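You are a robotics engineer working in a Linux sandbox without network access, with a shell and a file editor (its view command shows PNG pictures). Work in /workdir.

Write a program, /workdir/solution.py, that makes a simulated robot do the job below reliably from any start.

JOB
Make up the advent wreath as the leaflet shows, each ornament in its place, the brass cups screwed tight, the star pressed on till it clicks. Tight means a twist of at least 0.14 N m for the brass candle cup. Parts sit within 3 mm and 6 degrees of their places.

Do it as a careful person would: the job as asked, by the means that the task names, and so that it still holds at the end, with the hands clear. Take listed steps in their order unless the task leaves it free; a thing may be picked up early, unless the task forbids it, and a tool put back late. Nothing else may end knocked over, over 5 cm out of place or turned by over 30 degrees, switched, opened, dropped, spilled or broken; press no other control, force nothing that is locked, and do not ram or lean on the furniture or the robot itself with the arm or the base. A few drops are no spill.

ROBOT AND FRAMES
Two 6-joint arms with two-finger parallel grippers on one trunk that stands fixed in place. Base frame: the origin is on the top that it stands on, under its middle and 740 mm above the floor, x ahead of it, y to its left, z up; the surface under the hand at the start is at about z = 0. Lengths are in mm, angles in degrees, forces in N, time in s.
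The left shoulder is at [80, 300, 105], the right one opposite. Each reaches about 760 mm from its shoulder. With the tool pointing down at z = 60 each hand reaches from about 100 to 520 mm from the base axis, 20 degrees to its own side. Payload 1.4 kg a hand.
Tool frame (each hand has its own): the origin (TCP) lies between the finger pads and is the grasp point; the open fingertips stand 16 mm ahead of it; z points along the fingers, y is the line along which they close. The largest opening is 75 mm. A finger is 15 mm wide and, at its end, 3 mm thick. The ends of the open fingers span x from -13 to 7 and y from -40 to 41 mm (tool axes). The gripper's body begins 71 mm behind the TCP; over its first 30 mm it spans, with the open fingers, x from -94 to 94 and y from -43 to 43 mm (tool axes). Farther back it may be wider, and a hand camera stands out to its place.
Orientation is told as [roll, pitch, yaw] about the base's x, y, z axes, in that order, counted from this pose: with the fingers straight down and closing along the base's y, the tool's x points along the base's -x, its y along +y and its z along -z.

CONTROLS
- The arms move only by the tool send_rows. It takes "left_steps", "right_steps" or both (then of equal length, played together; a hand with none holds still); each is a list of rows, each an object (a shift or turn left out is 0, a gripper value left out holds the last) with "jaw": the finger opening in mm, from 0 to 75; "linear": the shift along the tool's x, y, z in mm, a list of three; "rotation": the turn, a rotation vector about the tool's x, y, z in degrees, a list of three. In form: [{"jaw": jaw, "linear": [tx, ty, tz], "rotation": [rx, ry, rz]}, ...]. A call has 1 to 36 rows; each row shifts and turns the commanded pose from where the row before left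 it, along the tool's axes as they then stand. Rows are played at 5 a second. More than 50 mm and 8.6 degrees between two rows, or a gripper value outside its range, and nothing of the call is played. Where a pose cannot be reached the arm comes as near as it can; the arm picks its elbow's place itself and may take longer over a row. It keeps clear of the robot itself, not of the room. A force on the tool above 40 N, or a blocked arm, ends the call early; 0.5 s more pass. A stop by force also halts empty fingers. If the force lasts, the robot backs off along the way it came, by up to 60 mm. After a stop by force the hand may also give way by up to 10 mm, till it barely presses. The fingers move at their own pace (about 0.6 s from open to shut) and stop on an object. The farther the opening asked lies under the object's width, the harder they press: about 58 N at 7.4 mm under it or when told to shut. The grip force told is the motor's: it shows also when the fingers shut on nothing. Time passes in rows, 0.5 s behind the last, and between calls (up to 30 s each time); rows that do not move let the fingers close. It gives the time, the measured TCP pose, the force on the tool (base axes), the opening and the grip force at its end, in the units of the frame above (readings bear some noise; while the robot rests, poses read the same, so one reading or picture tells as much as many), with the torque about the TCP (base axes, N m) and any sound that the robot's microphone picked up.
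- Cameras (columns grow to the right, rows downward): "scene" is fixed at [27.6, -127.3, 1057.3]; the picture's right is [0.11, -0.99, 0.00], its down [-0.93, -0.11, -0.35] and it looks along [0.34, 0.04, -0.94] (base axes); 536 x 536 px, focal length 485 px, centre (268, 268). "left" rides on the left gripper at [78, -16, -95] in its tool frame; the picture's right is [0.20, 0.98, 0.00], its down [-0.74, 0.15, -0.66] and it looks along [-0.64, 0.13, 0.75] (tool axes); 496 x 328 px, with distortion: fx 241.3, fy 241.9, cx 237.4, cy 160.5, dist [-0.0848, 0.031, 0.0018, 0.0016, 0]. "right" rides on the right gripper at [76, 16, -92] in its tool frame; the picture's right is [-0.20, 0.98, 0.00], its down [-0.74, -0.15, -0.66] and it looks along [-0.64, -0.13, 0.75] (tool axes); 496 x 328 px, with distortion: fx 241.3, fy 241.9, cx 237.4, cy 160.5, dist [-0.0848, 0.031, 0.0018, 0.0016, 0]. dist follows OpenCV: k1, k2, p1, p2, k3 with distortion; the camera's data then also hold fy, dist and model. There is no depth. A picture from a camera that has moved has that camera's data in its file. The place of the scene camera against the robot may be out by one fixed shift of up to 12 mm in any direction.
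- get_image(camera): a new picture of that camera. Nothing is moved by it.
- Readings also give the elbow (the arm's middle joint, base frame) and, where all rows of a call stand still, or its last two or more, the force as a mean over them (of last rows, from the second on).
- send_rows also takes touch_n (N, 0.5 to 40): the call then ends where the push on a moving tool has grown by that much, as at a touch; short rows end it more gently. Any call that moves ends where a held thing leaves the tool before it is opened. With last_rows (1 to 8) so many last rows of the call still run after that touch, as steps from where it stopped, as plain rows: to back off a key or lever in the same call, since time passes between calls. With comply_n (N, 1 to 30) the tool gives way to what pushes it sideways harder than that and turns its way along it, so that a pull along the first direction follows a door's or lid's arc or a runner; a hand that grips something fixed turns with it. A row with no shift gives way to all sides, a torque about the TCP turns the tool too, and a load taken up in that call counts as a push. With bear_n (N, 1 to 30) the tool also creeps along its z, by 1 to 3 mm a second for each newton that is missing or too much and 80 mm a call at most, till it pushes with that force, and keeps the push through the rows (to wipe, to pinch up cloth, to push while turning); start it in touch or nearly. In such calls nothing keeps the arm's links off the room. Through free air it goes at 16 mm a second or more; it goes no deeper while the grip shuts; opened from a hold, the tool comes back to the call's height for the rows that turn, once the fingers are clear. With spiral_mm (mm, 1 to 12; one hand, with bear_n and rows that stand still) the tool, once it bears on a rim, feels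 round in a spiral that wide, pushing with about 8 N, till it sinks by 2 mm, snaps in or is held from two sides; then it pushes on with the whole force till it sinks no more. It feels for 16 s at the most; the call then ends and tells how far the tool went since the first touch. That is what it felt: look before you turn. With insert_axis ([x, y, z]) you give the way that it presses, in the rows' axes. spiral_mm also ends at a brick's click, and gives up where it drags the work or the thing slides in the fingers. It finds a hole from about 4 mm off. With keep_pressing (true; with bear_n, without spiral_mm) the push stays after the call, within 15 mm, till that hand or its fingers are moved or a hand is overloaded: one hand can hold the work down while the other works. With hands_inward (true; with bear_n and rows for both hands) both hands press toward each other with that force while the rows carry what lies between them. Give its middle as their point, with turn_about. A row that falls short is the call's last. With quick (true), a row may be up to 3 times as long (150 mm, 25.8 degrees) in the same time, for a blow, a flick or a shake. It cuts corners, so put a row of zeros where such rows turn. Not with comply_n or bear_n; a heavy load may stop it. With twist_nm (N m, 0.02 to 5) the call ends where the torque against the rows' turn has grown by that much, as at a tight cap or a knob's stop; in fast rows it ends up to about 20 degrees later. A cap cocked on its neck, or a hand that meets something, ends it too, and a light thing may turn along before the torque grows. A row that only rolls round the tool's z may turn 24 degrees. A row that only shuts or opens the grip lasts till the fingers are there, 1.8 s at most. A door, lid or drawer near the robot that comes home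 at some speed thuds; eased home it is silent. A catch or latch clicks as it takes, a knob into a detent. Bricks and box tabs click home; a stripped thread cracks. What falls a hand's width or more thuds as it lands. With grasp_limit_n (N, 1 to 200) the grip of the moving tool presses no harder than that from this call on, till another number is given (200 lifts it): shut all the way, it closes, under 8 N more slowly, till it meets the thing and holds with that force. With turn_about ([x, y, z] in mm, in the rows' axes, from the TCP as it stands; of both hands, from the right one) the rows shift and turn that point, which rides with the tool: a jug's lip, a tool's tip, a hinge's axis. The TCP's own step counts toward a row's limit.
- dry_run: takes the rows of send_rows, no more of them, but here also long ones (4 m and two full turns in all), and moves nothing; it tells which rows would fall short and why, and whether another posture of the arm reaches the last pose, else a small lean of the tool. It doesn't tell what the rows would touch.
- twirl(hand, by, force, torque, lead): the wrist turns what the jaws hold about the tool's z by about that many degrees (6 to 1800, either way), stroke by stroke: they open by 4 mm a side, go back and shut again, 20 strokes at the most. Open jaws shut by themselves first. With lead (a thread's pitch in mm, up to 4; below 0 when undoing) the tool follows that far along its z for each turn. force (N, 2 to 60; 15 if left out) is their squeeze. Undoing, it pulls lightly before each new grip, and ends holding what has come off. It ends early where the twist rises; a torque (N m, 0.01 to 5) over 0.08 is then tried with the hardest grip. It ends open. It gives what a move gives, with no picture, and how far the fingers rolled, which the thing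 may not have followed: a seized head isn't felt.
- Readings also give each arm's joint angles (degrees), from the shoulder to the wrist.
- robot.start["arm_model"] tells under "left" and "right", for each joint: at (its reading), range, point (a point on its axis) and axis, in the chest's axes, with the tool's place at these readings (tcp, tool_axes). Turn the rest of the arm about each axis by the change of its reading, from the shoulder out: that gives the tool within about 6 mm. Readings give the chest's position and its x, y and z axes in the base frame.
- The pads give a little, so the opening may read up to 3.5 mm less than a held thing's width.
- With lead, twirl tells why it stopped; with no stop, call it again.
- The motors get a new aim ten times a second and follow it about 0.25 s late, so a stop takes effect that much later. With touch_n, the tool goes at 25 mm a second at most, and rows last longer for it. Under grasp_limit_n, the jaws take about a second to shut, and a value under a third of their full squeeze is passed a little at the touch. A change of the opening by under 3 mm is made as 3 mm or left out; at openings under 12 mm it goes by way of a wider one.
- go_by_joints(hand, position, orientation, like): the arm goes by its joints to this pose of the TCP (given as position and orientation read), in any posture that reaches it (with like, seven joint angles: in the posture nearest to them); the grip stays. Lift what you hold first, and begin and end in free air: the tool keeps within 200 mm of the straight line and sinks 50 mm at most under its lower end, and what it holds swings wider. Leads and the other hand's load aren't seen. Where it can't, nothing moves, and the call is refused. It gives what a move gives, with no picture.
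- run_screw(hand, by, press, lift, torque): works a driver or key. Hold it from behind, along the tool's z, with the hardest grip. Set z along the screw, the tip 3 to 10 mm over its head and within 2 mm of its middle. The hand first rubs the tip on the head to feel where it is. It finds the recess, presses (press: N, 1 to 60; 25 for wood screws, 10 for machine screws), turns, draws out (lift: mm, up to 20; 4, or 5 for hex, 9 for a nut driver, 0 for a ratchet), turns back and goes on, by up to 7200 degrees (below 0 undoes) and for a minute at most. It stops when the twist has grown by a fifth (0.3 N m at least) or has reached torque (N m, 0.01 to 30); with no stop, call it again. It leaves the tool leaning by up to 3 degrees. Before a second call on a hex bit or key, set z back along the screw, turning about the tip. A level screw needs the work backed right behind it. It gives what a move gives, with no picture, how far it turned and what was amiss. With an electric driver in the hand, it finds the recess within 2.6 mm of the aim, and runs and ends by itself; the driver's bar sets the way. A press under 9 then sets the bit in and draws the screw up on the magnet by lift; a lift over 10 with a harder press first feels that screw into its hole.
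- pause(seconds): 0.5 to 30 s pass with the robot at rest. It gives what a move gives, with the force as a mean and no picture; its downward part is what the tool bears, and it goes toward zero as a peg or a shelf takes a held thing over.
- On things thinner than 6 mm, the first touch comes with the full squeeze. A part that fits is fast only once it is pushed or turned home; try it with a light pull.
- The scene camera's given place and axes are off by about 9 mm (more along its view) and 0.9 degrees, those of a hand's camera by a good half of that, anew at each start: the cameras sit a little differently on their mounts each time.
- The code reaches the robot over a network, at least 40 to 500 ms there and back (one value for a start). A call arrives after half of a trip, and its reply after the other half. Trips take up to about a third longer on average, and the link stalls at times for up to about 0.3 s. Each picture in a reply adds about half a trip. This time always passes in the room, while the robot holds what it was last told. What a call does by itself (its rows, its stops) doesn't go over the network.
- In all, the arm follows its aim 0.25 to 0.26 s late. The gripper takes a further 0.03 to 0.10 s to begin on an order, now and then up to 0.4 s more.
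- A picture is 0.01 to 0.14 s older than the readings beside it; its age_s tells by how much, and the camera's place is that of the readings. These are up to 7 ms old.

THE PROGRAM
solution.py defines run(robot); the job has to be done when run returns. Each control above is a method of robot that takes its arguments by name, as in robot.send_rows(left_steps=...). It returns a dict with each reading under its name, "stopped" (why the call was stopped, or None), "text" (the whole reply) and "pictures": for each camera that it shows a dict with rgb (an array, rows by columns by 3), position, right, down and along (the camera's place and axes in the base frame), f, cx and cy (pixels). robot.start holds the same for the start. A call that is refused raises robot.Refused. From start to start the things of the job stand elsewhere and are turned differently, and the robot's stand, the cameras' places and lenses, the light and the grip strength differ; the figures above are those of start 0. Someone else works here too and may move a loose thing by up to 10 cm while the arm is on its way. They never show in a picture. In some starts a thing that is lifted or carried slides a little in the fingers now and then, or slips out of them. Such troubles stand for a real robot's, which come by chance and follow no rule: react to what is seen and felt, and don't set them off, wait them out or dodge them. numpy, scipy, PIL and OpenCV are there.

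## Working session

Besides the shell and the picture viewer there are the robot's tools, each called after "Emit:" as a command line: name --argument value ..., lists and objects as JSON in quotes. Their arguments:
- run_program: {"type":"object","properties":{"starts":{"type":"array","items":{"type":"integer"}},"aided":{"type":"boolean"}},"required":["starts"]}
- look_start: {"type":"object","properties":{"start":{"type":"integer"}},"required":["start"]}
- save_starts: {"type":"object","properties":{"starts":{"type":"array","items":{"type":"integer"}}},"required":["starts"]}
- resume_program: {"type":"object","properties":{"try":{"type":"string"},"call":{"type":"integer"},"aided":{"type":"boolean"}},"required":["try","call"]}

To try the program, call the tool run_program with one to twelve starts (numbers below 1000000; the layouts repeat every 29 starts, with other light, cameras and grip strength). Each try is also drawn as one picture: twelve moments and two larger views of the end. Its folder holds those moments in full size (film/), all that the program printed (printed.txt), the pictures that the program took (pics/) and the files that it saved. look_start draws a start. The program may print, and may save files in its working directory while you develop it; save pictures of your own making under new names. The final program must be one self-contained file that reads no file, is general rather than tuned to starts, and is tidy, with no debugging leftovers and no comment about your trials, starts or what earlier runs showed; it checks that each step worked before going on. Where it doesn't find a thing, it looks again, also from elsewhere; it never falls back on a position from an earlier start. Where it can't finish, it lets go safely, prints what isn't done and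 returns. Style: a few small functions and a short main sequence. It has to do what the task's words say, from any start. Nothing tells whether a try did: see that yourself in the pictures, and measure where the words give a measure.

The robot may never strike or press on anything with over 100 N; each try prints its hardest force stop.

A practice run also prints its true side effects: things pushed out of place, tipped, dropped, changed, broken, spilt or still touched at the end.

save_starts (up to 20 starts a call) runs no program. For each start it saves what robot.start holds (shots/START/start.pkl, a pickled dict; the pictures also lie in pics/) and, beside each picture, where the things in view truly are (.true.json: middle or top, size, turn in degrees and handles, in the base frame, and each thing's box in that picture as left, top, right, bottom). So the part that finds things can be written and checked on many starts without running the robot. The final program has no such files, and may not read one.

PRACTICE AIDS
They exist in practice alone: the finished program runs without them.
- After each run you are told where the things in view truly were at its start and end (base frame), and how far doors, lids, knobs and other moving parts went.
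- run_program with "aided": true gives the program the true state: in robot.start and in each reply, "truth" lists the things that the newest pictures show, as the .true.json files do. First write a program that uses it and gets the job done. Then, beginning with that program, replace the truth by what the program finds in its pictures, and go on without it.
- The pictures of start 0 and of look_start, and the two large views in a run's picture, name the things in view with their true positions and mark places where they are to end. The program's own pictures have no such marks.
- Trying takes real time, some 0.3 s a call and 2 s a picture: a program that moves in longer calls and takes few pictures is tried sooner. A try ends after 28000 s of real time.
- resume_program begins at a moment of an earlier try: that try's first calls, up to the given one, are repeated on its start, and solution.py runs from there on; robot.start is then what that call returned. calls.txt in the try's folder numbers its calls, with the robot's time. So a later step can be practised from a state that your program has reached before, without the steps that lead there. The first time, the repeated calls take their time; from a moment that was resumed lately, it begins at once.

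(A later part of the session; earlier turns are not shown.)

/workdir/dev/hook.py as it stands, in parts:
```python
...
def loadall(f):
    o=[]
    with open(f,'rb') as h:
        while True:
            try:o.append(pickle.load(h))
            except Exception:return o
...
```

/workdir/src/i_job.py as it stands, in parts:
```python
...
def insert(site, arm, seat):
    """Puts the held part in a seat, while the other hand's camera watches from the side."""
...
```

```bash
cd /workdir; cat src/g_find.py src/h_grasp.py
```

```text
from f_site import *
# ---------------------------------------------------------------- finding the things


def find_board(site, views, sign):
    """The board on one side of the wreath: a rectangle darker and bluer than the table."""
    x, y = np.mgrid[-190:230:2, 90:510:2]
    ground = np.stack([x, y * sign, 0 * x], -1) + site.middle + 8 * UP
    layers = []
    for view in views:
        masks, pixels = colour_masks(view), view.project(ground)
        rgb = np.log(sample(view.rgb, pixels) * view.balance + 0.01)
        plain = view.sees(pixels, 2) & (sample(masks["plain"].view(np.uint8), pixels) > 0)
        layers.append(np.ma.array(np.minimum(rgb @ [2.5, 0.5, -2], -0.3), mask=~plain))
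    shade = np.ma.median(np.ma.stack(layers), axis=0)
    shade = shade.filled(np.ma.median(shade)).astype(np.float32)
    best = -np.inf
    offsets = np.stack(np.mgrid[-140:141:2, -140:141:2], -1)
    for yaw in np.arange(-30, 30.1, 1.5):
        out = (abs((offsets * [1, sign]) @ spin(2, yaw)[:2, :2]) - [85, 110]).max(-1)
        frame = np.where(abs(out) < 8, np.sign(out), 0)
        frame[frame < 0] *= (frame > 0).sum() / (frame < 0).sum()
        match = cv2.filter2D(shade, -1, frame.astype(np.float32))[40:-40, 50:-50]
        if match.max() > best:
            i, j = np.unravel_index(match.argmax(), match.shape)
            best, pose = match.max(), (ground[i + 40, j + 50] * [1, 1, 0], spin(2, yaw))
    return Part("candle board" if sign > 0 else "trimmings board", pose)


def true_up(board, views, parts):
    """Moves a board onto the holes that show in it and the parts that stand in them."""
    marks = [(view, find_marks(view.rgb)) for view in views]
    points = np.vstack([view.on_level(found[:, :2], 26)[found[:, 2] < 0.25] for view, found in marks if len(found)]
                       + [part.pose[0] for part in parts if part.floor == 26] * 3 + [np.zeros((0, 3))])
    holes, prior = BOARD_HOLES[board.kind], near_pose(board.pose, [6, 6, 0.01], 0.01, 3)
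    for reach in (15, 10, 5, 3):
        apart = norm((points[:, None] - put(board.pose, holes))[..., :2])
        near, own = apart.min(1) < reach, holes[apart.argmin(1)]
        board.pose, = refine(lambda at: np.r_[(put(at, own) - points)[near, :2].ravel() * 2 / reach, prior(at)],
                             [board.pose], [board.pose[0]])


def colour_votes(views, cells, colours):
    """For each colour, the points above the cells that show it in several views and the ground in hardly any."""
    low, high = cells.min(0) - 18, cells.max(0) + 18
    grid = np.stack(np.meshgrid(np.arange(low[0], high[0], 5), np.arange(low[1], high[1], 5), np.arange(5, 105, 7.),
                                indexing="ij"), -1)
    votes = {colour: np.zeros(grid.shape[:-1], np.float32) for colour in [*colours, "plain"]}
    for view in views:
        pixels = view.project(grid)
        seen = view.sees(pixels)
        column, row = pixels[seen].round().astype(int).T
        for colour, count in votes.items():
            count[seen] += colour_masks(view)[colour][row, column]
    return grid, {colour: np.where((votes[colour] >= 2) & (votes[colour] >= 3 * votes["plain"]), votes[colour], 0)
                  for colour in colours}


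def best_views(views, point, count=5):
    showing = [view for view in views if view.sees(view.project(point), 10)]
    return sorted(showing, key=lambda view: norm(view.pose[0] - point))[:count]


def resting(kind, tilt, heading, point, level):
    """A part at rest on a level, with its core over a point."""
    R = spin(2, heading) @ spin(0, tilt)
    return Part(kind, (np.r_[(point - R[:, 2] * KINDS[kind].core)[:2], level - lowest(Part(kind, (0 * UP, R)))], R))


def guesses(site, kind, point):
    """The ways in which a part can stand or lie at a point."""
    level = site.level(point)
    out = [resting(kind, tilt, heading, point, level) for tilt in KINDS[kind].tilts
           for heading in (range(0, 360, 15) if tilt % 180 or kind == "star" else [0])]
    if level > 20 and kind not in ("cup", "star"):
        out.append(Part(kind, (np.r_[point[:2], level - 18], LEVEL), level))
    return out


def settled(views, guess, shift=(8, 8, 4), reaches=REACHES):
    """A resting part fitted to the views. What stands nearly upright stands upright."""
    core = KINDS[guess.kind].core
    stands = guess.tilt < 1 and guess.kind != "cup"
    part = fit_part(views, guess, near_pose(guess.pose, shift, *((0.5, 30) if stands else (12, 4)), core), reaches)
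    if part.tilt < 9:
        R = swing(part.pose[1][:, 2], UP) @ part.pose[1]
        part.pose = part.core - core * UP, R
    return part


def star_turns(star):
    """The five poses in which the star's points look the same."""
    middle = put(star.pose, 18 * UP)
    turns = [star.pose[1] @ spin(1, 72. * k) for k in range(5)]
    return [star.at((middle - 18 * R[:, 2], R)) for R in turns]


def sunk(site, part):
    """How deep a part reaches into the table, the wreath's base or a board's plate."""
    corners = put(part.pose, np.vstack([points for _, points, _ in part.shape]))
    return -clearance(np.c_[corners, 0 * corners[:, 0]], np.array(site.ground()))


def adrift(site, part):
    """How far a part floats above, or is sunk in, what it would rest on."""
    if part.floor > 0:
        return abs(lowest(part) - part.floor + 18)
    return max(sunk(site, part), lowest(part) - site.level(part.core))


def identify(site, views, kinds, point, known):
    """The part, of one of these kinds, that best explains what the views show at a point beside the known parts."""
    def rank(parts):
        for part in parts:
            part.score = likeness(views, part) - max(adrift(site, part) - 3, 0) / 40
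        return sorted(parts, key=lambda part: -part.score)

    views = [unhidden(view, Part(kinds[0], (point - KINDS[kinds[0]].core * UP, LEVEL)), known)
             for view in best_views(views, point)]
    tried = [guess for kind in kinds for guess in rank(guesses(site, kind, point))[:2]]
    tried += [guess for kind in kinds for guess in guesses(site, kind, point) if guess.tilt < 1 and kind != "star"]
    part = rank([settled(views, guess) for guess in tried])[0]
    if part.kind == "star" and part.tilt > 9:
        part = rank([settled(views, guess, 3, (3, 2, 1.5)) for guess in star_turns(part)])[0]
    return part


def densest(points, weights):
    tree = KDTree(points)
    point = points[np.argmax([weights[near].sum() for near in tree.query_ball_point(points, 13)])]
    for _ in range(3):
        near = tree.query_ball_point(point, 22)
        point = np.average(points[near], axis=0, weights=weights[near])
    return point


def find_parts(site, views, cells):
    """Adds the parts that show above the cells and are not yet known."""
    grid, votes = colour_votes(views, cells, dict.fromkeys(kind.colour for kind in KINDS.values()))
    ruled_out = (norm((grid - site.wreath[0])[..., :2]) < WREATH_RADIUS + 12) & (grid[..., 2] < WREATH_TOP + 6)
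    ruled_out |= norm(grid - put(site.wreath, BOW)) < 32
    ruled_out |= clearance(np.concatenate([grid, 0 * grid[..., :1]], -1)[..., None, :], np.array(site.room())) < 5
    for colour, weight in votes.items():
        points, weight = grid[(weight > 0) & ~ruled_out], weight[(weight > 0) & ~ruled_out]
        kinds = [kind for kind in KINDS if KINDS[kind].colour == colour]
        for _ in range(sum(KINDS[kind].count for kind in kinds) + 3):
            keep = np.ones(len(points), bool)
            for known in site.parts:
                keep &= clearance(np.c_[points, 0 * weight][:, None], np.array(part_solids(known))) > 8
            points, weight = points[keep], weight[keep]
            if weight.sum() < 15:
                break
            point = densest(points, weight)
            part = identify(site, views, kinds, point, site.parts)
            if part.score > 0.3: site.note("found", colour, point, part.kind, round(part.score, 2), part.pose[0], round(part.tilt))  #DEV
            if part.score > 0.5:
                site.parts.append(part)
            points, weight = points[norm(points - point) > 18], weight[norm(points - point) > 18]


def take_stock(site, arm, views, cells):
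    """Adds what one arm's views show of the board and the parts on its side. Of surplus parts, the likeliest stay."""
    if len(site.boards) < 2:
        site.boards.append(find_board(site, views, arm.sign))
    known = len(site.parts)
    find_parts(site, views, cells)
    true_up(site.boards[arm.sign < 0], views, site.parts)
    for part in site.parts[known:]:
        part.pose = settled([unhidden(view, part, site.parts) for view in best_views(views, part.core)], part).pose
        part.pose = shifted(part.pose, np.clip(sunk(site, part), 0, 4) * UP)
    site.parts.sort(key=lambda part: (part.seat is None, -part.score))
    site.parts = [part for i, part in enumerate(site.parts)
                  if sum(other.kind == part.kind for other in site.parts[:i]) < KINDS[part.kind].count]


def survey(site):
    """Finds all parts that are not on the wreath. While some are missing, it looks again from elsewhere."""
    site.parts = [part for part in site.parts if part.seat is not None]
    site.unseen = True
    cells, views = table_cells(site, 35), {arm: [] for arm in site.arms}
    for start in (120, -60, -60):
        for arm in site.arms:
            own = cells[(cells - site.middle)[:, 1] * arm.sign > start]
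            if site.missing():
                views[arm] += survey_views(site, arm, own, 7)
                take_stock(site, arm, views[arm], own)
    site.unseen = False
from g_find import *
# ---------------------------------------------------------------- measuring against the wreath

# Height of each kind's foot at the mouth of its seat, and at home in it.
DEPTHS = {"cup": (41, 38), "candle": (64, 45), "star": (130.4, 123.4)} | dict.fromkeys(
    ("fir", "blue", "gold", "cone", "rose"), (WREATH_TOP, 16.4))


def seated(site, kind, seat):
    """A part as it stands when it has been put in a seat."""
    mouth, home = DEPTHS[kind]
    return Part(kind, compose(site.wreath, (SEATS[seat] + (home - WREATH_TOP) * UP, LEVEL)),
                -99. if kind in ("cup", "star") else mouth)


def mark_misses(site, view, marks, reach):
    """A function that tells how badly a camera pose puts the wreath's free holes and studs on the marks found."""
    points = put(site.wreath, MARKS)
    apart = norm(view.project(points)[:, None] - marks[:, :2]) + 999 * (IS_STUD[:, None] != (marks[:, 2] > 0.25))
    near = apart.min(1, initial=999) < [reach * scale_at(view, point) + 1 for point in points]
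    near &= view.sees(view.project(points)) & ~np.isin(range(9), [part.seat for part in site.parts])
    pixels = marks[apart[near].argmin(1), :2] if near.any() else np.zeros((0, 2))
    view.landmarks = near.sum()
    return lambda camera: (view.project(points[near], camera) - pixels).ravel() / (0.15 * reach)


def measure(site, views, parts, prior):
    """Fits the views to the wreath and the cups fixed on it, and with them the parts; prior(cameras, poses) holds those.

    Each view keeps as its fix the motion that takes places on the wreath to where its arm finds them.
    """
    raw, marks = [view.pose for view in views], [find_marks(view.rgb) for view in views]
    cups = [part for part in site.parts if part.kind == "cup" and part.fast and part not in parts]
    steady = near_pose(site.wreath, [2.5, 2.5, 1.5], 0.5, 1)
    for reach in REACHES:
        fixed = [[mark_misses(site, view, found, reach)] + [edge_misses(unhidden(view, cup, site.parts), cup, reach)
                                                            for cup in cups] for view, found in zip(views, marks)]
        loose = [[edge_misses(unhidden(view, part, site.parts), part, reach) for part in parts] for view in views]

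        def misses(*poses):
            cameras, places = poses[:len(views)], poses[len(views):]
            out = [prior(cameras, places)]
            for camera, before, landmarks, edges in zip(cameras, raw, fixed, loose):
                out += [steady(compose(compose(before, inverse(camera)), site.wreath))]
                out += [term(camera=camera) for term in landmarks] + [term(at, camera) for term, at in zip(edges, places)]
            return np.concatenate(out)

        poses = refine(misses, [thing.pose for thing in views + parts],
                       [site.wreath[0]] * len(views) + [part.core for part in parts])
        for thing, pose in zip(views + parts, poses):
            thing.pose = pose
    for view, before in zip(views, raw):
        view.fix = compose(before, inverse(view.pose))


def shows_well(site, views, part):
    return max(likeness([unhidden(view, part, site.parts)], part) for view in views) > 0.45


def in_fingers(held, grip):
    """A prior for a part's pose in the tool's frame: it can slide and pivot only along the pads."""
    pad = put(inverse(held), grip.depth * UP)
    return lambda at: np.r_[(put(at, pad) - put(held, pad)) / [2, 0.6, 2], turn_of(at[1] @ held[1].T) / [1.5, 3, 1.5]]


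def load_in_view(site, arm, view):
    """The held part's pose in the tool's frame as the hand's camera shows it, and whether it has slipped far."""
    part, tool, pad = arm.load, arm.pose, arm.grip.depth * UP
    part.pose = compose(tool, arm.held)
    views, down = [unhidden(view, part, site.parts)], unit(-tool[1][2] * [1, 0, 1])

    def fitted(held):
        prior = in_fingers(held, arm.grip)
        return fit_part(views, part.at(compose(tool, held)), lambda at: prior(compose(inverse(tool), at)))

    slips = {(slide, pivot): compose((pad + slide * down, spin(1, pivot)), shifted(arm.held, -pad))
             for slide in range(-8, 29, 4) for pivot in range(-45, 46, 15) if slide > 4 or slide < -4 or pivot}
    slip = max(slips, key=lambda slip: likeness(views, part.at(compose(tool, slips[slip]))) - abs(slip[1]) / 200)
    near, far = fitted(arm.held), fitted(slips[slip])
    slipped = likeness(views, far) > likeness(views, near) + 0.06 + abs(slip[1]) / 300
    if slipped: site.note("  SLIP", slip, round(likeness(views, near), 2), round(likeness(views, far), 2))  #DEV
    return compose(inverse(tool), (far if slipped else near).pose), slipped


def watch_post(site, arm, point):
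    """A posture from which the free arm sees a point from the side of the one that works there, or None."""
    worker = site.other(arm)
    postures, cameras = viewpoints(arm, point[None], 170, 400, 8000)
    sights, own = cameras[0] - point, compose(worker.pose, worker.mount)[0] - point
    worth = norm(np.cross(unit(sights), unit(own))) - norm(sights) / 500 - abs(unit(sights)[:, 2] - 0.55)
    hand = carried(np.vstack([finger_balls(worker.width), body_balls(worker.sign)]), worker.pose)
    blocks = site.things() + [solid((at[:3], LEVEL), (0, 0, at[3]), at[3]) for at in hand[::2]]
    clear = clearance(strung(point + 30 * unit(sights), cameras[0], 25, 0), np.array(blocks)) > 8
    postures, worth = postures[clear], worth[clear]
    gaps = site.gap(arm, 75)(postures) if clear.any() else np.zeros(1)
    return postures[np.argmax(worth + np.minimum(gaps, 50) / 120 - 9 * (gaps < TRAVEL_GAP))] if gaps.max() > TRAVEL_GAP else None


def watch(site, arm, point):
    """Sends the free arm to watch a point. Tells whether it got there."""
    for _ in range(2):
        if (post := watch_post(site, arm, point)) is not None:
            try:
                site.travel(arm, post, 75)
                return True
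            except Trouble as trouble:
                site.note("  no watch", trouble)  #DEV
                site.park(arm)
    return False


def side_view(arm, worker):
    """The free arm's view, in which the working hand counts as covering things."""
    view = arm.look()
    view.covered |= grown(hand_mask(view, compose(inverse(worker.pose), view.pose), worker.width), 2)
    return view


# ---------------------------------------------------------------- choosing a grip

# Height on the part; depth on the pads; opening; force; the part's width; the lift that clears the part; the best lean;
# turns about the part's axis that give the same grip; slant about the star's middle, to another pair of its points.
ANY_TURN = tuple(range(0, 360, 10))
Grip = collections.namedtuple("Grip", "height depth opening force width rise lean turns slant", defaults=(ANY_TURN, 0))
STAR_FACES = Grip(20, 8, 28, 45, 7, 32, 15, (0, 180))
GRIPS = {
    "cup": [Grip(24.5, 6, 46, 40, 26, 30, 12), Grip(4.5, 11.5, 44, 30, 23.5, 30, 12)],
    "candle": [Grip(70, 9, 40, 30, 20, 45, 24), Grip(55, 9, 40, 30, 20, 45, 24)],
    "fir": [Grip(97, 6, 38, 30, 19.5, 38, 24), Grip(66, 6, 52, 30, 30, 45, 24)],
    "star": [STAR_FACES] + [Grip(23.6, 12.5, 48, 30, 33, 30, 24, (90, 270), slant) for slant in (0, 72, 144)],
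    "blue": [Grip(41, 6, 48, 30, 29, 38, 33)],
    "gold": [Grip(41, 6, 48, 30, 29, 38, 33)],
    "cone": [Grip(39, 6, 52, 25, 30.5, 40, 39)],
    "rose": [Grip(39, 6, 56, 10, 34.5, 38, 33)],
}
LEANS = np.arange(-180, 180, 6.)
LOOSE = 12.   # how far the fingers open to let go
Way = collections.namedtuple("Way", "worth spare part arm grip hold")


def holds(grip, leans, turns):
    """Tool poses in a part's frame, by lean and turn."""
    axes = tool_axes(0, np.asarray(leans, float)[..., None])
    slanted = compose((18 * UP, spin(0, grip.slant)), ((grip.height - 18) * UP - axes @ [0, 0, grip.depth], axes))
    return compose((0 * UP, spin(2, np.asarray(turns, float))), slanted)


def ease(site, arm, part, grip, tools, jaw):
    """How many mm the arm has to spare, up to 20, at each of these tool poses on a part and above them."""
    rises = np.multiply.outer([0, 0.5, 1], grip.rise * UP).reshape(3, *[1] * (tools[0].ndim - 1), 3)
    postures, upward = arm.joints(shifted(tools, rises)), tools[1][..., 2, :]
    room, lean = arm.room(postures).min(0), np.degrees(np.arctan2(-upward[..., 0], -upward[..., 2]))
    spare = np.minimum(2 * room, 20 - 0.14 * abs(lean - grip.lean))
    usable = (room > 0) & (abs(lean) < 100) & (abs(upward[..., 1]) < 0.6)
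    if usable.any():
        body = carried(body_balls(arm.sign), (tools[0][usable], tools[1][usable]))
        gaps = site.gap(arm, jaw, [part], laden=False)(postures[:, usable]).min(0)
        spare[usable] = np.min([spare[usable], gaps, clearance(body, np.array(part_solids(part))) + 5], axis=0)
    return np.where(usable, spare + 0.01 * room, -99)


def turns_at(place, grip):
    return ANY_TURN if place.tilt < 1 else grip.turns


def chances(site, part, leaving=False):
    """The ease of every hold, by arm and grip, for taking a part or for leaving it there at any turn."""
    table = {}
    for arm, grip in itertools.product(site.arms, GRIPS[part.kind]):
        turns, jaw = (turns_at(part, grip), grip.width + LOOSE) if leaving else (grip.turns, grip.opening)
        table[arm, grip] = ease(site, arm, part, grip, compose(part.pose, holds(grip, LEANS, turns)), jaw)
    return table


def best_way(part, here, there):
    """The hold that suits best both where a part is and where it is to go."""
    ways = []
    for arm, grip in here:
        taking, leaving = here[arm, grip], there[arm, grip].max(1, keepdims=True)
        spare = np.minimum(taking, leaving)
        worth = np.where(spare > 4, spare + 0.2 * (taking + leaving) - 2 * GRIPS[part.kind].index(grip), spare - 20)
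        lean, turned = np.unravel_index(worth.argmax(), worth.shape)
        hold = [x[0] for x in holds(grip, LEANS[lean], [grip.turns[turned]])]
        ways.append(Way(worth.max(), spare[lean, turned], part, arm, grip, hold))
    return max(ways, key=lambda way: way.worth)


def free_spots(site, count):
    """Clear places on the table, well apart from each other and not far from the robot."""
    cells = table_cells(site, 20) * [1, 1, 0]
    cells = cells[abs(cells - site.middle)[:, 1] < 470]
    solids = np.array(site.room() + site.ground()[1:] + site.things() + [rod(a.root * [1, 1, 0], a.root, 110) for a in site.arms])
    clear = clearance(np.c_[cells, 0 * cells[:, 0]][:, None] + [0, 0, 6, 0], solids)
    worth = np.minimum(clear, 75) - 0.15 * abs(np.min([norm(cells - arm.root) for arm in site.arms], axis=0) - 340)
    for _ in range(count):
        best = worth.argmax()
        yield cells[best], clear[best]
        worth[norm(cells - cells[best]) < 90] = -999


def resting_places(site, kind):
    """Poses in which a part can be put down for a while, spot by spot."""
    for spot, clear in free_spots(site, 10):
        if clear > 0.6 * KINDS[kind].core + 25:
            yield [resting(kind, tilt, heading, spot, 0) for tilt in KINDS[kind].stable
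                   for heading in (range(0, 360, 30) if tilt else [0])]


def plan_way(site, parts, goal):
    """The way to take one of the parts, and where to: the goal or, if that is awkward, a place to take it anew."""
    there, heres = chances(site, goal, True), [chances(site, part) for part in parts]
    direct = max((best_way(part, here, there) for part, here in zip(parts, heres)), key=lambda way: way.worth)
    plans = [(direct.spare + 2, direct, goal)]
    for places in resting_places(site, goal.kind):
        if max(plan[0] for plan in plans) > 7:
            break
        for place in places:
            between = chances(site, place)
            onward = best_way(place, between, there)
            way = max((best_way(part, here, between) for part, here in zip(parts, heres)), key=lambda way: way.worth)
            plans.append((min(way.spare, onward.spare - 3) + 0.05 * onward.worth, way, place))
    _, way, place = max(plans, key=lambda plan: plan[0])
    if way.spare < 1:
        raise Trouble(f"no hand can get at the {goal.kind}")
    return way, place
```

```bash
cd /workdir; cat dev/hook.py dev/mk.py dev/log.sh dev/sum.sh dev/pics.py dev/crops.py dev/ed.py dev/offline.py
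```

```text
"""development logging: wraps the robot, records calls and views"""
import sys,pickle,numpy as np,time
sys.path.insert(0,'/workdir/src')
np.set_printoptions(precision=2,suppress=True,linewidth=220)
LOGF=None
def say(*a):
    global LOGF
    if LOGF is None: LOGF=open('dev.txt','w')
    print(*a,file=LOGF,flush=True)
class Rob:
    def __init__(s,robot): s._r=robot;s.start=robot.start;s.Refused=robot.Refused;s.n=0;s.truth={};s.last=[];s.note(robot.start);s.f=open('calls.pkl','wb');s.verbose=False
    def note(s,r):
        if 'truth' in r:
            s.all=r['truth']
            if r.get('pictures'): s.last=s.last[-8:]+[s.all]
            for t in r['truth']: s.truth[t['name']]=t
        if 'clock' in r: s.clock=r['clock']
    def __getattr__(s,name):
        if name=='all': raise AttributeError(name)
        def call(**k):
            r=getattr(s._r,name)(**k);s.n+=name!='dry_run';s.note(r)
            pickle.dump((s.n,name,k,{a:b for a,b in r.items() if a!='pictures'}),s.f);s.f.flush()
            if name!='get_image':
                ex={a:b for a,b in r.items() if not a.startswith(('left_','right_','chest','left joints','right joints')) and a not in('text','pictures','truth','clock') and b is not None}
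                if ex and 'torque grew' not in str(ex) or s.verbose:
                    side=k.get('hand') or ('left' if 'left_steps' in k else 'right')
                    say('   #',s.n,side,'f',r.get(side+'_ft_force'),'t',r.get(side+'_ft_torque'),'w',r.get(side+'_grip_width'),str(ex)[:110])
            return r
        return call
    def find(s,word): return [t for t in s.all if word in t['name']]
VF=None
def keep(view,rob,tag=''):
    global VF
    if VF is None: VF=open('views.pkl','wb')
    pickle.dump(dict(n=rob.n,tag=tag,side=view.arm.side,rgb=view.rgb,pose=view.pose,joints=view.joints,width=view.width,mount=view.arm.mount,tool=view.arm.pose,focal=view.focal,middle=view.middle,dist=view.dist,truth=getattr(rob,'all',None)),VF);VF.flush()
def loadall(f):
    o=[]
    with open(f,'rb') as h:
        while True:
            try:o.append(pickle.load(h))
            except Exception:return o
NAMES={'cup':'brass candle cup','candle':'red advent candle','fir':'tall wooden fir','blue':'blue bauble pick','gold':'gold bauble pick','cone':'pine cone pick','rose':'pink rose pick','star':'tree star'}
MID=dict(cup=15,candle=50,fir=57,star=18,blue=28,gold=28,cone=31,rose=24.5)
def truth(site,part,foot=None):
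    """true place (aided): measured minus true, and wreath motion"""
    rob=site.arms[0].robot
    if not hasattr(rob,'all'): return ''
    W=rob.truth.get('wreath base')
    if W is None: return ''
    a=np.radians(W['yaw']+90);c=np.array(W['centre'],float)+[8.7*np.cos(a),8.7*np.sin(a),0]
    if not hasattr(site,'w0'): site.w0=c,W['yaw'],np.r_[site.middle[:2]-c[:2],0]
    m=part.pose[0]+part.pose[1][:,2]*MID[part.kind];ts=[t for t in rob.all if t['name']==NAMES[part.kind]]
    d=c-site.w0[0];ws=' WREATH %s %s'%(d[:2].round(),W['yaw']-site.w0[1]) if np.linalg.norm(d)>1.5 or abs(W['yaw']-site.w0[1])>1 else ''
    if not ts: return '| unseen'+ws
    t=min(ts,key=lambda t:np.linalg.norm(t['centre']+site.w0[2]-m))
    return '| err %s tilt %s foot %s yaw %s'%((m-t['centre']-site.w0[2]).round(),t.get('tilt'),t['foot_top_z'][0],t['yaw'])+ws
def checkpoint(site):
    rob=site.arms[0].robot;keepers=[(a.robot,a.reply,a.blind.masks) for a in site.arms]
    for a in site.arms: a.robot=a.reply=a.blind.masks=None
    pickle.dump(site,open(f'site{rob.n}.pkl','wb'))
    for a,k in zip(site.arms,keepers): a.robot,a.reply,a.blind.masks=k
    say('checkpoint',rob.n,'clock',rob.clock,'cpu %.0f'%time.process_time())
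def restore(robot,run,n):
    import glob
    site=pickle.load(open(glob.glob(f'/workdir/runs/{run}*/site{n}.pkl')[0],'rb'));rob=Rob(robot);rob.n=n
    for a in site.arms: a.robot=rob;a.reply=robot.start
    for p in site.parts: p.turned=getattr(p,'turned',0)
    return site
def verdict(rob):
    """true final state, from all that was seen in the last views (aided)"""
    if not hasattr(rob,'all'): return
    T={}
    for ts in rob.last[-6:]:
        for t in ts: T[t['name'],tuple(np.round(np.array(t['centre'])/6))]=t
    W=[t for t in T.values() if t['name']=='wreath base']
    if not W: return say('VERDICT no wreath')
    W=W[0];a=np.radians(W['yaw']+90);c=np.array(W['centre'][:2])+8.7*np.array([np.cos(a),np.sin(a)]);bad=[]
    for k,seat,z in [('cup',s,34) for s in(1,3,5,7)]+[('candle',s,45) for s in(1,3,5,7)]+[('fir',8,16.5),('star',8,122),('blue',2,16.5),('cone',0,16.5),('rose',4,16.5),('gold',6,16.5)]:
        p=c+(74*np.array([np.cos(a+seat*np.pi/4),np.sin(a+seat*np.pi/4)]) if seat<8 else 0);ts=[t for t in T.values() if t['name']==NAMES[k]]
        t=min(ts,key=lambda t:np.linalg.norm(t['centre'][:2]-p)) if ts else None
        if t is None: bad.append(f'{k}{seat} unseen');continue
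        d=np.linalg.norm(t['centre'][:2]-p);y=(t['yaw']-W['yaw']+90)%180-90
        if d>2.7 or abs(t['foot_top_z'][0]-z)>.6 or t.get('tilt',0)>3 or k=='star' and abs(y)>3: bad.append(f"{k}{seat} off {d:.0f} z {t['foot_top_z'][0]} tilt {t.get('tilt')} yaw {y}")
    say('VERDICT',bad or 'OK','clock',rob.clock,'cpu %.0f'%time.process_time())
"""writes the development stub, with a frozen copy of the sources: mk.py [RUN CALL]"""
import sys
body="i_job.run(rob:=Rob(robot))"
if len(sys.argv)>2: body=f"site=restore(robot,'{sys.argv[1]}',{sys.argv[2]});rob=site.arms[0].robot;i_job.work(site)"
open('/workdir/solution.py','w').write(f"""import sys;sys.path.insert(0,'/workdir/dev')
from hook import *
import i_job,traceback
def run(robot):
    try: {body}
    except Exception: say(traceback.format_exc())
    verdict(rob)
""")
#!/bin/bash
# log.sh RUN [pattern to leave out]
for d in /workdir/runs/$1*; do echo "=== $(basename $d)"; grep -v -E "${2:-^\[[0-9]+\] found|^    twist}" $d/dev.txt | cut -c1-${W:-200}; done
#!/bin/bash
for d in $(ls -d /workdir/runs/$1* | sort -t t -k3 -n); do echo "=== $(basename $d) $(grep learnt $d/dev.txt | sed 's/.*\] //')"; grep -E "TROUBLE|VERDICT|Error|SLIP|no watch|stopped|heard|WREATH" $d/dev.txt | grep -v "'snap'" | sed -E 's/ f \[[^]]*\] t \[[^]]*\]//; s/TROUBLE//; s/.*(WREATH.*)/\1/' | uniq | cut -c1-${W:-120}; done
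from crops import *
D=loadall(sys.argv[1]+'/views.pkl');sel=eval(sys.argv[2]) if len(sys.argv)>2 else range(len(D));cols=int(sys.argv[3]) if len(sys.argv)>3 else 3;s=float(sys.argv[4]) if len(sys.argv)>4 else 1
tile([cv2.resize(D[i]['rgb'][::-1,::-1,::-1],None,fx=s,fy=s,interpolation=cv2.INTER_CUBIC if s>=1 else cv2.INTER_AREA) for i in sel],cols,'/workdir/view/a.png',[f"{i} {D[i]['tag']} #{D[i]['n']}" for i in sel])
import sys;sys.path.insert(0,'/workdir/dev')
from hook import *
from b_arm import *
from tile import tile
def mkview(d):
    v=View(dict(rgb=d['rgb'],f=d['focal'][0],fy=d['focal'][1],cx=d['middle'][0]+.5,cy=d['middle'][1]+.5,dist=d['dist']),d['pose']);v.d=d;v.width=d['width'];v.covered=hand_mask(v,d['mount'],d['width']);return v
def crop(v,P,half,size=360):
    uv=v.project(np.array(P,float));r=half*241/norm(np.array(P)-v.pose[0]);s=size/(2*r)
    M=np.array([[-s,0,size/2+s*uv[0]],[0,-s,size/2+s*uv[1]]])
    return cv2.warpAffine(v.rgb[:,:,::-1],M,(size,size),flags=cv2.INTER_CUBIC),M
if __name__=='__main__':
    ims=[];lab=[]
    for d in loadall(sys.argv[1]):
        ts=[t for t in d['truth'] if d['tag'] in t['name']]
        if not ts: continue
        t=min(ts,key=lambda t:norm(np.array(t['centre'])[:2]-d['tool'][0][:2]))
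        if sum(l.startswith(d['tag']) for l in lab)>=3:continue
        ims.append(crop(mkview(d),t['centre'],max(t['size'])*.72,330)[0]);lab.append(d['tag']+str(d['n']))
    tile(ims,6,'/workdir/view/a.png',lab)
def overlay(v,shape,pose,half,mid,size=330):
    from d_shapes import outline,edge_points
    im,M=crop(v,pose[0]+pose[1][:,2]*mid,half,size);T=lambda p:tuple(np.round((M@[p[0],p[1],1])*16).astype(int))
    for i,P,px,n in outline(v,shape,pose):
        for p in px: cv2.circle(im,T(p),10,(255,255,0),-1,cv2.LINE_AA,4)
    for p in edge_points(v,shape,pose,3)[1]: cv2.circle(im,T(p),10,(255,0,255),-1,cv2.LINE_AA,4)
    return im
def sub(f,a,b,n=1):
    f='/workdir/src/'+f;s=open(f).read();assert a in s,(f,a);open(f,'w').write(s.replace(a,b,n))
def cut(f,a,b,new):
    """replace from marker a up to (not including) marker b"""
    f='/workdir/src/'+f;s=open(f).read();i=s.index(a);j=s.index(b,i+1) if b else len(s);open(f,'w').write(s[:i]+new+s[j:])
"""scenes from truth, for offline tests"""
import sys;sys.path.insert(0,'/workdir/dev')
from hook import *
import json,glob
def things(n):
    out={}
    for f in sorted(glob.glob(f'/workdir/shots/{n}/pics/*.true.json')):
        for t in json.load(open(f))['things']: out[t['name'],tuple(t['centre'])]=t
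    return list(out.values())
if __name__=='__main__':
    for n in range(29):
        T=things(n);w=[t for t in T if 'wreath' in t['name']][0]
        print(n,w['centre'][:2],w['yaw'],[(t['name'][:4],[round(a-b) for a,b in zip(t['centre'][:2],w['centre'])],t['yaw']) for t in T if 'board' in t['name']],len(T))
```

```bash
cd /workdir; W=170 dev/log.sh 030_start1/ | tail -n +1 | head -5; ls runs/030_start1; grep -v -E "^\[[0-9]+\] found|^    twist" runs/030_start1/dev.txt | cut -c1-170 | sed -n 1,200p | tail -75
```

```text
=== calls.pkl
=== calls.txt
=== dev.txt
=== film
=== film.png
calls.pkl
calls.txt
dev.txt
film
film.png
pics
printed.txt
site187.pkl
site275.pkl
site420.pkl
site74.pkl
solution.py
views.pkl
   # 449 right f [-0.4, 0.9, -0.1] t [0.03, 0.01, 0.02] w 75.0 {'stops so far': '3, the hardest at 56 N'}
   # 450 right f [-0.1, 0.2, 0.6] t [0.01, 0.04, 0.02] w 75.0 {'stops so far': '3, the hardest at 56 N'}
   # 451 left f [2.7, 1.6, 2.1] t [0.11, -0.08, -0.05] w 74.5 {'left hand out of reach, approached as far as the arm can': 'row 1 (row 1: joint 4 at its end (1 is at the 
[451] TROUBLE [('cup', 3)] the left arm did not arrive: out of reach
   # 452 left f [1.9, 2.5, 1.3] t [0.15, -0.06, -0.06] w 74.5 {'stops so far': '3, the hardest at 56 N'}
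   # 453 left f [1.7, 2.4, 0.5] t [0.16, -0.06, -0.07] w 74.5 {'stops so far': '3, the hardest at 56 N'}
   # 454 left f [1.8, 1.9, 1.8] t [0.13, -0.06, -0.08] w 74.5 {'stops so far': '3, the hardest at 56 N'}
   # 455 left f [2.6, 1.9, 0.5] t [0.15, -0.06, -0.09] w 74.5 {'stops so far': '3, the hardest at 56 N'}
   # 456 right f [-0.6, -0.1, 0.2] t [0.01, 0.0, -0.02] w 75.0 {'stops so far': '3, the hardest at 56 N'}
   # 457 right f [0.1, 0.3, 0.8] t [-0.04, -0.02, -0.04] w 75.0 {'stops so far': '3, the hardest at 56 N'}
   # 458 right f [0.4, -0.2, -0.1] t [0.0, 0.01, 0.03] w 75.0 {'stops so far': '3, the hardest at 56 N'}
   # 459 right f [-0.7, -0.1, -0.4] t [-0.01, 0.01, 0.01] w 75.0 {'stops so far': '3, the hardest at 56 N'}
   # 460 left f [1.2, 1.4, 1.5] t [0.16, -0.1, -0.05] w 74.5 {'left hand out of reach, approached as far as the arm can': 'row 1 (row 1: joint 4 at its end (1 is at the s
[460] TROUBLE [('cup', 3)] the left arm did not arrive: out of reach
   # 461 left f [2.8, 1.7, 0.9] t [0.12, -0.05, -0.05] w 74.5 {'stops so far': '3, the hardest at 56 N'}
   # 462 left f [1.4, 1.9, 0.4] t [0.14, -0.08, -0.09] w 74.5 {'stops so far': '3, the hardest at 56 N'}
   # 463 left f [2.4, 2.8, 0.8] t [0.12, -0.07, -0.07] w 74.5 {'stops so far': '3, the hardest at 56 N'}
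   # 464 left f [2.4, 1.5, 1.6] t [0.17, -0.11, -0.07] w 74.5 {'stops so far': '3, the hardest at 56 N'}
   # 465 right f [0.0, 0.2, 0.1] t [-0.01, -0.04, 0.0] w 75.0 {'stops so far': '3, the hardest at 56 N'}
   # 466 right f [0.0, -0.2, 0.0] t [-0.01, 0.0, -0.01] w 75.0 {'stops so far': '3, the hardest at 56 N'}
   # 467 right f [-0.9, 0.1, 0.2] t [-0.02, 0.01, -0.01] w 75.0 {'stops so far': '3, the hardest at 56 N'}
   # 468 right f [-0.6, -0.3, 0.4] t [-0.02, -0.02, -0.02] w 75.0 {'stops so far': '3, the hardest at 56 N'}
   # 469 left f [1.1, 0.9, 1.3] t [0.14, -0.09, -0.1] w 74.5 {'left hand out of reach, approached as far as the arm can': 'row 1 (row 1: joint 4 at its end (1 is at the s
Traceback (most recent call last):
  File "/workdir/src/i_job.py", line 427, in run
    work(site)
    ~~~~^^^^^^
  File "/workdir/src/i_job.py", line 406, in work
    regroup(site, start_over=count % 2 == 0)
    ~~~~~~~^^^^^^^^^^^^^^^^^^^^^^^^^^^^^^^^^
  File "/workdir/src/i_job.py", line 393, in regroup
    clear_hands(site) if start_over else withdraw(site)
    ~~~~~~~~~~~^^^^^^
  File "/workdir/src/i_job.py", line 385, in clear_hands
    withdraw(site)
    ~~~~~~~~^^^^^^
  File "/workdir/src/i_job.py", line 373, in withdraw
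    site.park(arm)
    ~~~~~~~~~^^^^^
  File "/workdir/src/f_site.py", line 69, in park
    self.travel(arm, HOME)
    ~~~~~~~~~~~^^^^^^^^^^^
  File "/workdir/src/f_site.py", line 65, in travel
    arm.run(route(arm, posture, self.gap(arm, jaw or arm.width)), jaw=jaw, still=1)
    ~~~~~~~^^^^^^^^^^^^^^^^^^^^^^^^^^^^^^^^^^^^^^^^^^^^^^^^^^^^^^^^^^^^^^^^^^^^^^^^
  File "/workdir/src/b_arm.py", line 157, in run
    raise Trouble(f"the {self.side} arm did not arrive: {self.reply['stopped'] or 'out of reach'}")
a_geometry.Trouble: the left arm did not arrive: out of reach

During handling of the above exception, another exception occurred:

Traceback (most recent call last):
  File "solution.py", line 5, in run
    try: i_job.run(rob:=Rob(robot))
         ~~~~~~~~~^^^^^^^^^^^^^^^^^
  File "/workdir/src/i_job.py", line 431, in run
    clear_hands(site)
    ~~~~~~~~~~~^^^^^^
  File "/workdir/src/i_job.py", line 385, in clear_hands
    withdraw(site)
    ~~~~~~~~^^^^^^
  File "/workdir/src/i_job.py", line 373, in withdraw
    site.park(arm)
    ~~~~~~~~~^^^^^
  File "/workdir/src/f_site.py", line 69, in park
    self.travel(arm, HOME)
    ~~~~~~~~~~~^^^^^^^^^^^
  File "/workdir/src/f_site.py", line 65, in travel
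    arm.run(route(arm, posture, self.gap(arm, jaw or arm.width)), jaw=jaw, still=1)
    ~~~~~~~^^^^^^^^^^^^^^^^^^^^^^^^^^^^^^^^^^^^^^^^^^^^^^^^^^^^^^^^^^^^^^^^^^^^^^^^
  File "/workdir/src/b_arm.py", line 157, in run
    raise Trouble(f"the {self.side} arm did not arrive: {self.reply['stopped'] or 'out of reach'}")
a_geometry.Trouble: the left arm did not arrive: out of reach

VERDICT ['cup1 off 1 z 38.0 tilt 0 yaw 71.0', 'cup3 off 104 z 34.0 tilt 0 yaw -65.0', 'candle1 off 139 z 8.0 tilt 0 yaw 0.0', 'candle3 off 166 z 8.0 tilt 0 yaw 0.0', 'cangrep: /workdir/runs/030_start1/calls.pkl/dev.txt: Not a directory
grep: /workdir/runs/030_start1/calls.txt/dev.txt: Not a directory
grep: /workdir/runs/030_start1/dev.txt/dev.txt: Not a directory
grep: /workdir/runs/030_start1/film/dev.txt: No such file or directory
grep: /workdir/runs/030_start1/film.png/dev.txt: Not a directory
grep: /workdir/runs/030_start1/pics/dev.txt: No such file or directory
grep: /workdir/runs/030_start1/printed.txt/dev.txt: Not a directory
grep: /workdir/runs/030_start1/site187.pkl/dev.txt: Not a directory
grep: /workdir/runs/030_start1/site275.pkl/dev.txt: Not a directory
grep: /workdir/runs/030_start1/site420.pkl/dev.txt: Not a directory
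grep: /workdir/runs/030_start1/site74.pkl/dev.txt: Not a directory
grep: /workdir/runs/030_start1/solution.py/dev.txt: Not a directory
grep: /workdir/runs/030_start1/views.pkl/dev.txt: Not a directory
```

```bash
cd /workdir; grep -v -E "^\[[0-9]+\] found|^    twist" runs/030_start27/dev.txt | cut -c1-170 | tail -45
```

```text
[243]   stroke 1434 [1.12 0.11 0.32] 0.35 [-2.1, 2.7, 1.1] True | err [-0. -0.  5.] tilt 0 foot 34.0 yaw -162.0
[247]   stands cup 5 [-0.31 -0.47 -2.6 ] tilt 0.2 fix 0.9 like 0.97 | err [-1. -1.  1.] tilt 0 foot 34.0 yaw -162.0
checkpoint 247 clock 616.3 cpu 30
[248] take cup left [383.27 268.08   0.86] 0 grip 0 spare 20 lean 12
[250]   seen [ 1.21  0.37 -0.62] 0 1.0 1.0 | err [1. 1. 0.] tilt 0 foot 0.0 yaw 133.0
[255]   held [-2.66  0.09 -2.09] 0.8 1.0 26.2 | err [ 1. -0.  1.] tilt 0 foot 27.0 yaw 133.0
[257] insert cup 1 left [-31.   8. 102.  59.   0.  -3.] watched True
[259]   obs [-3.95 -2.44 30.25] tilt 2.3 held [ 1.15 -0.06 -0.76] fix [0.45 0.13 0.5 ] [-0.09  0.36 -0.38] [4, 5] like 0.96 | err [-1.  0.  0.] tilt 1 foot 67.0 yaw 94.0
[266]   obs [ 1.39 -0.7   0.35] tilt 4.2 held [-1.24  0.13  0.42] fix [0.56 0.25 0.32] [ 0.26 -0.84 -0.59] [4, 4] like 0.99 | err [ 0. -0.  0.] tilt 0 foot 38.0 yaw 94.0
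[271]   stands cup 1 [ 0.46 -0.32  0.2 ] tilt 0.7 fix 1.2 like 0.99 | err [ 0. -0.  0.] tilt 0 foot 38.0 yaw 93.0
[272] screw left 5.0 204
[274]   stands cup 1 [ 0.05 -0.27  1.11] tilt 1.2 fix 1.0 like 0.98 | err [ 0. -0.  1.] tilt 0 foot 38.0 yaw 93.0
[277]   stroke 204 [ 0.77 -0.29 -0.12] 0.04 [6.8, -2.3, 1.0] False | err [ 0. -0.  1.] tilt 0 foot 38.0 yaw -111.0
[321]   stroke 1446 [ 0.85  0.12 -0.77] 0.6 [-1.5, 0.1, -1.3] True | err [ 0. -0.  5.] tilt 0 foot 34.0 yaw 94.0
[325]   stands cup 1 [-0.14 -0.51 -2.62] tilt 1.0 fix 1.1 like 0.98 | err [-0. -1.  1.] tilt 0 foot 34.0 yaw 94.0
checkpoint 325 clock 826.6 cpu 34
[326] take cup left [139.41 401.6    0.9 ] 0 grip 0 spare 20 lean 12
[328]   seen [-0.39  2.13 -0.89] 0 1.0 1.0 | err [-0.  2.  0.] tilt 0 foot 0.0 yaw 25.0
   # 329 left f [1.6, 0.0, 1.5] t [0.0, -0.01, 0.02] w 46.3 {'left hand out of reach, approached as far as the arm can': "row 4 (row 4: the arm would meet the robot's bod
[329] TROUBLE [('cup', 3)] the left arm did not arrive: out of reach
[354]   wreath [-0.08  0.02  0.  ] -0.0
[354]   wreath [-0.  0.  0.] -0.0
[384] take cup left [139.82 401.32   1.13] 0 grip 0 spare 20 lean 12
   # 385 left f [4.3, 0.9, 2.8] t [-0.05, -0.02, 0.04] w 46.9 {'left hand out of reach, approached as far as the arm can': "row 15 (row 15: the arm would meet the robot's
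[385] TROUBLE [('cup', 3)] the left arm did not arrive: out of reach
   # 389 left f [-0.4, -1.4, -3.0] t [0.01, -0.08, 0.04] w 58.9 {'left hand out of reach, approached as far as the arm can': 'row 16 (row 16: joint 4 at its end (1 is at 
[408]   wreath [-0.03 -0.01  0.  ] -0.1
[408]   wreath [-0.01  0.    0.  ] 0.0
[438] take cup left [140.03 401.5    1.6 ] 0 grip 0 spare 20 lean 12
   # 439 left f [2.0, 1.3, 1.9] t [-0.05, 0.05, 0.0] w 46.0 {'left hand out of reach, approached as far as the arm can': "row 15 (row 15: the arm would meet the robot's b
[439] TROUBLE [('cup', 3)] the left arm did not arrive: out of reach
   # 443 left f [0.3, -1.0, -3.3] t [0.05, -0.07, 0.01] w 58.0 {'left hand out of reach, approached as far as the arm can': 'row 15 (row 15: joint 4 at its end (1 is at t
[462]   wreath [-0.15  0.13  0.  ] 0.0
[462]   wreath [-0. -0.  0.] -0.0
[492] take cup left [139.17 401.56   0.9 ] 0 grip 0 spare 20 lean 12
   # 493 left f [1.7, -0.1, 1.4] t [-0.06, 0.01, -0.06] w 46.0 {'left hand out of reach, approached as far as the arm can': "row 15 (row 15: the arm would meet the robot'
[493] TROUBLE [('cup', 3)] the left arm did not arrive: out of reach
   # 497 left f [-0.2, -1.2, -4.5] t [0.06, -0.04, 0.03] w 58.0 {'left hand out of reach, approached as far as the arm can': 'row 16 (row 16: joint 4 at its end (1 is at 
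[516]   wreath [-0.01 -0.01  0.  ] 0.0
[516]   wreath [-0.    0.01  0.  ] 0.0
[546] take cup left [140.22 401.48   1.28] 0 grip 0 spare 20 lean 12
   # 547 left f [1.4, 0.9, 1.7] t [-0.09, 0.0, -0.04] w 45.5 {'left hand out of reach, approached as far as the arm can': "row 16 (row 16: the arm would meet the robot's 
[547] TROUBLE [('cup', 3)] the left arm did not arrive: out of reach
   # 551 left f [-1.1, -1.8, -1.8] t [0.05, -0.05, 0.0] w 57.5 {'left hand out of reach, approached as far as the arm can': 'row 15 (row 15: joint 4 at its end (1 is at t
VERDICT ['cup3 off 105 z 34.0 tilt 0 yaw 2.0', 'candle1 off 144 z 8.0 tilt 0 yaw -2.0', 'candle3 off 172 z 8.0 tilt 0 yaw -2.0', 'candle5 off 266 z 8.0 tilt 0 yaw -2.0', 
```

```bash
cd /workdir; cat > dev/calls.py <<'E'
import sys;sys.path.insert(0,'/workdir/dev')
from hook import *
C=loadall(f'/workdir/runs/{sys.argv[1]}/calls.pkl');a,b=int(sys.argv[2]),int(sys.argv[3])
for n,name,k,r in C:
    if a<=n<=b:
        side=k.get('camera') or ('left' if 'left_steps' in k else 'right')
        rows=k.get(side+'_steps',[])
        ex={x:y for x,y in r.items() if not x.startswith(('left_','right_','chest','left joints','right joints')) and x not in('text','truth','clock','stops so far') and y is not None}
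        print(n,name[:4],side,len(rows),{x:y for x,y in k.items() if 'steps' not in x and x!='camera'} or '',r.get(side+'_position'),r.get(side+'_orientation'),r.get(side+'_joint angles') if len(sys.argv)>4 else '','w',r.get(side+'_grip_width'),'f',r.get(side+'_ft_force'),ex or '')
E
python dev/calls.py 030_start27 326 333 q;python dev/calls.py 030_start27 385 389 q; echo; grep -n -E "^\[4[0-4]" runs/030_start1/dev.txt | grep -v found | cut -c1-150; python dev/calls.py 030_start1 421 428 q
```

```text
326 send left 12  [317.3, 303.1, 249.5] [1.7, -27.2, -3.4] [-0.1, -12.2, 0.0, 87.5, 77.4, 90.1, -3.1] w 37.3 f [0.5, -0.9, -3.0] 
327 send left 17  [131.2, 395.7, 61.2] [2.3, -10.9, 86.7] [-53.7, -34.3, 0.0, 142.0, 64.4, 97.9, 32.7] w 46.3 f [0.4, 1.0, 1.5] 
328 get_ left 0  None None None w None f None {'taken': ''}
329 send left 4  [130.3, 395.2, 42.9] [2.5, -9.8, 86.6] [-54.5, -32.8, 0.0, 145.6, 60.2, 97.3, 31.9] w 46.3 f [1.6, 0.0, 1.5] {'left hand out of reach, approached as far as the arm can': "row 4 (row 4: the arm would meet the robot's body; short by 6.0 mm and 0.0 degrees)"}
330 send left 1  [130.3, 395.2, 42.9] [2.5, -9.8, 86.6] [-54.5, -32.8, 0.0, 145.6, 60.2, 97.3, 31.9] w 46.3 f [-0.1, -0.8, 1.4] 
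331 send left 1  [130.6, 395.4, 42.7] [2.5, -9.8, 86.3] [-54.4, -32.6, 0.0, 145.6, 60.1, 97.3, 31.8] w 46.3 f [-0.7, -1.7, 0.2] 
332 send left 2 {'grasp_limit_n': 30} [130.3, 395.4, 42.6] [2.3, -9.6, 86.4] [-54.8, -32.7, 0.0, 145.6, 60.1, 97.0, 31.4] w 58.3 f [1.7, 0.0, 1.3] 
333 send left 4  [132.3, 396.5, 61.5] [2.6, -9.3, 85.6] [-54.2, -32.4, 0.0, 141.1, 64.6, 97.1, 31.2] w 58.3 f [-1.7, 0.5, -2.5] 
385 send left 17  [138.6, 396.1, 65.4] [2.0, -11.3, 87.5] [-51.5, -33.6, 0.0, 140.7, 64.9, 98.2, 35.7] w 46.9 f [4.3, 0.9, 2.8] {'left hand out of reach, approached as far as the arm can': "row 15 (row 15: the arm would meet the robot's body; short by 8.0 mm and 3.0 degrees)"}
386 send left 1  [138.6, 396.1, 64.9] [2.0, -11.3, 87.5] [-51.4, -33.6, 0.0, 140.8, 64.7, 98.3, 35.7] w 46.9 f [1.3, 1.2, 1.2] 
387 send left 1  [138.6, 396.1, 64.9] [2.0, -11.3, 87.5] [-51.4, -33.6, 0.0, 140.8, 64.8, 98.3, 35.7] w 46.9 f [1.2, 1.0, 0.9] 
388 send left 2 {'grasp_limit_n': 30} [138.3, 396.1, 64.8] [2.0, -11.3, 87.4] [-51.6, -33.6, 0.0, 140.8, 64.7, 98.2, 35.4] w 58.9 f [1.0, -0.1, 0.1] 
389 send left 16  [141.4, 398.0, 172.4] [2.2, -11.5, 87.5] [-50.7, -29.4, 0.0, 114.1, 87.4, 98.6, 36.5] w 58.9 f [-0.4, -1.4, -3.0] {'left hand out of reach, approached as far as the arm can': 'row 16 (row 16: joint 4 at its end (1 is at the shoulder); short by 10.0 mm and 0.0 degrees)'}

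1:[44] learnt [363.31  38.82  -0.57] 0.61 20
86:[416]   stroke 1449 [ 0.15 -0.59  0.83] 0.63 [-5.7, 2.1, -0.2] True | err [-0. -1.  5.] tilt 0 foot 34.0 yaw -18.0
87:[420]   stands cup 1 [ 0.   -0.2  -2.78] tilt 0.5 fix 1.4 like 0.98 | err [-0. -1.  1.] tilt 0 foot 34.0 yaw -18.0
89:[421] take cup left [133.64 330.21   0.35] 0 grip 0 spare 13 lean -42
90:[423]   seen [-3.71  5.19 -1.01] 36 0.65 0.72 | err [-2.  8. -1.] tilt 0 foot 0.0 yaw -140.0
92:[424] TROUBLE [('cup', 3)] the left arm did not arrive: stopped in row 6 (left hand): the force on the tool passed its limit at 56 N (the readings 
102:[433] TROUBLE [('cup', 3)] the left arm did not arrive: out of reach
112:[442] TROUBLE [('cup', 3)] the left arm did not arrive: out of reach
421 send left 12  [322.4, 306.5, 252.7] [1.9, -29.4, -0.7] [-0.4, -12.8, 0.0, 87.8, 75.6, 91.3, -1.0] w 37.2 f [0.4, 0.2, 1.9] 
422 send left 16  [134.0, 337.0, 57.8] [1.2, 42.5, 54.1] [-43.3, 12.0, 0.0, 130.5, 79.7, 83.9, 8.0] w 46.2 f [0.8, -0.2, 0.7] 
423 get_ left 0  None None None w None f None {'taken': ''}
424 send left 6  [128.3, 354.6, 72.0] [-36.5, 57.6, 25.2] [-53.5, 30.7, 0.0, 122.8, 90.3, 78.4, -15.0] w 46.2 f [1.3, 2.1, 1.8] {'stopped': 'stopped in row 6 (left hand): the force on the tool passed its limit at 56 N (the readings are from after the stop); the commanded pose is now the measured one', 'stopped in row 6 (left hand)': 'the force on the tool passed its limit at 56 N (the readings are from after the stop); the commanded pose is now the measured one'}
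425 send left 1  [128.3, 354.5, 72.0] [-36.5, 57.5, 25.2] [-53.5, 30.7, 0.0, 122.8, 90.3, 78.4, -15.1] w 46.2 f [1.7, 1.9, 2.5] 
426 send left 1  [128.3, 354.5, 72.0] [-36.5, 57.5, 25.2] [-53.5, 30.7, 0.0, 122.8, 90.3, 78.4, -15.1] w 46.2 f [2.2, 1.7, 1.7] 
427 send left 2 {'grasp_limit_n': 30} [131.4, 349.8, 74.2] [-37.2, 57.1, 25.9] [-53.2, 29.8, 0.0, 123.5, 90.3, 76.7, -14.9] w 58.1 f [2.0, 3.0, 1.0] {'stopped': 'stopped in row 2 (left hand): the arm was blocked (hand on something outside); the commanded pose is now the measured one', 'stopped in row 2 (left hand)': 'the arm was blocked (hand on something outside); the commanded pose is now the measured one'}
428 send left 1  [131.3, 349.8, 74.1] [-37.2, 57.1, 25.9] [-53.2, 29.8, 0.0, 123.5, 90.3, 76.7, -14.9] w 58.1 f [2.7, 1.9, 1.4] 
```

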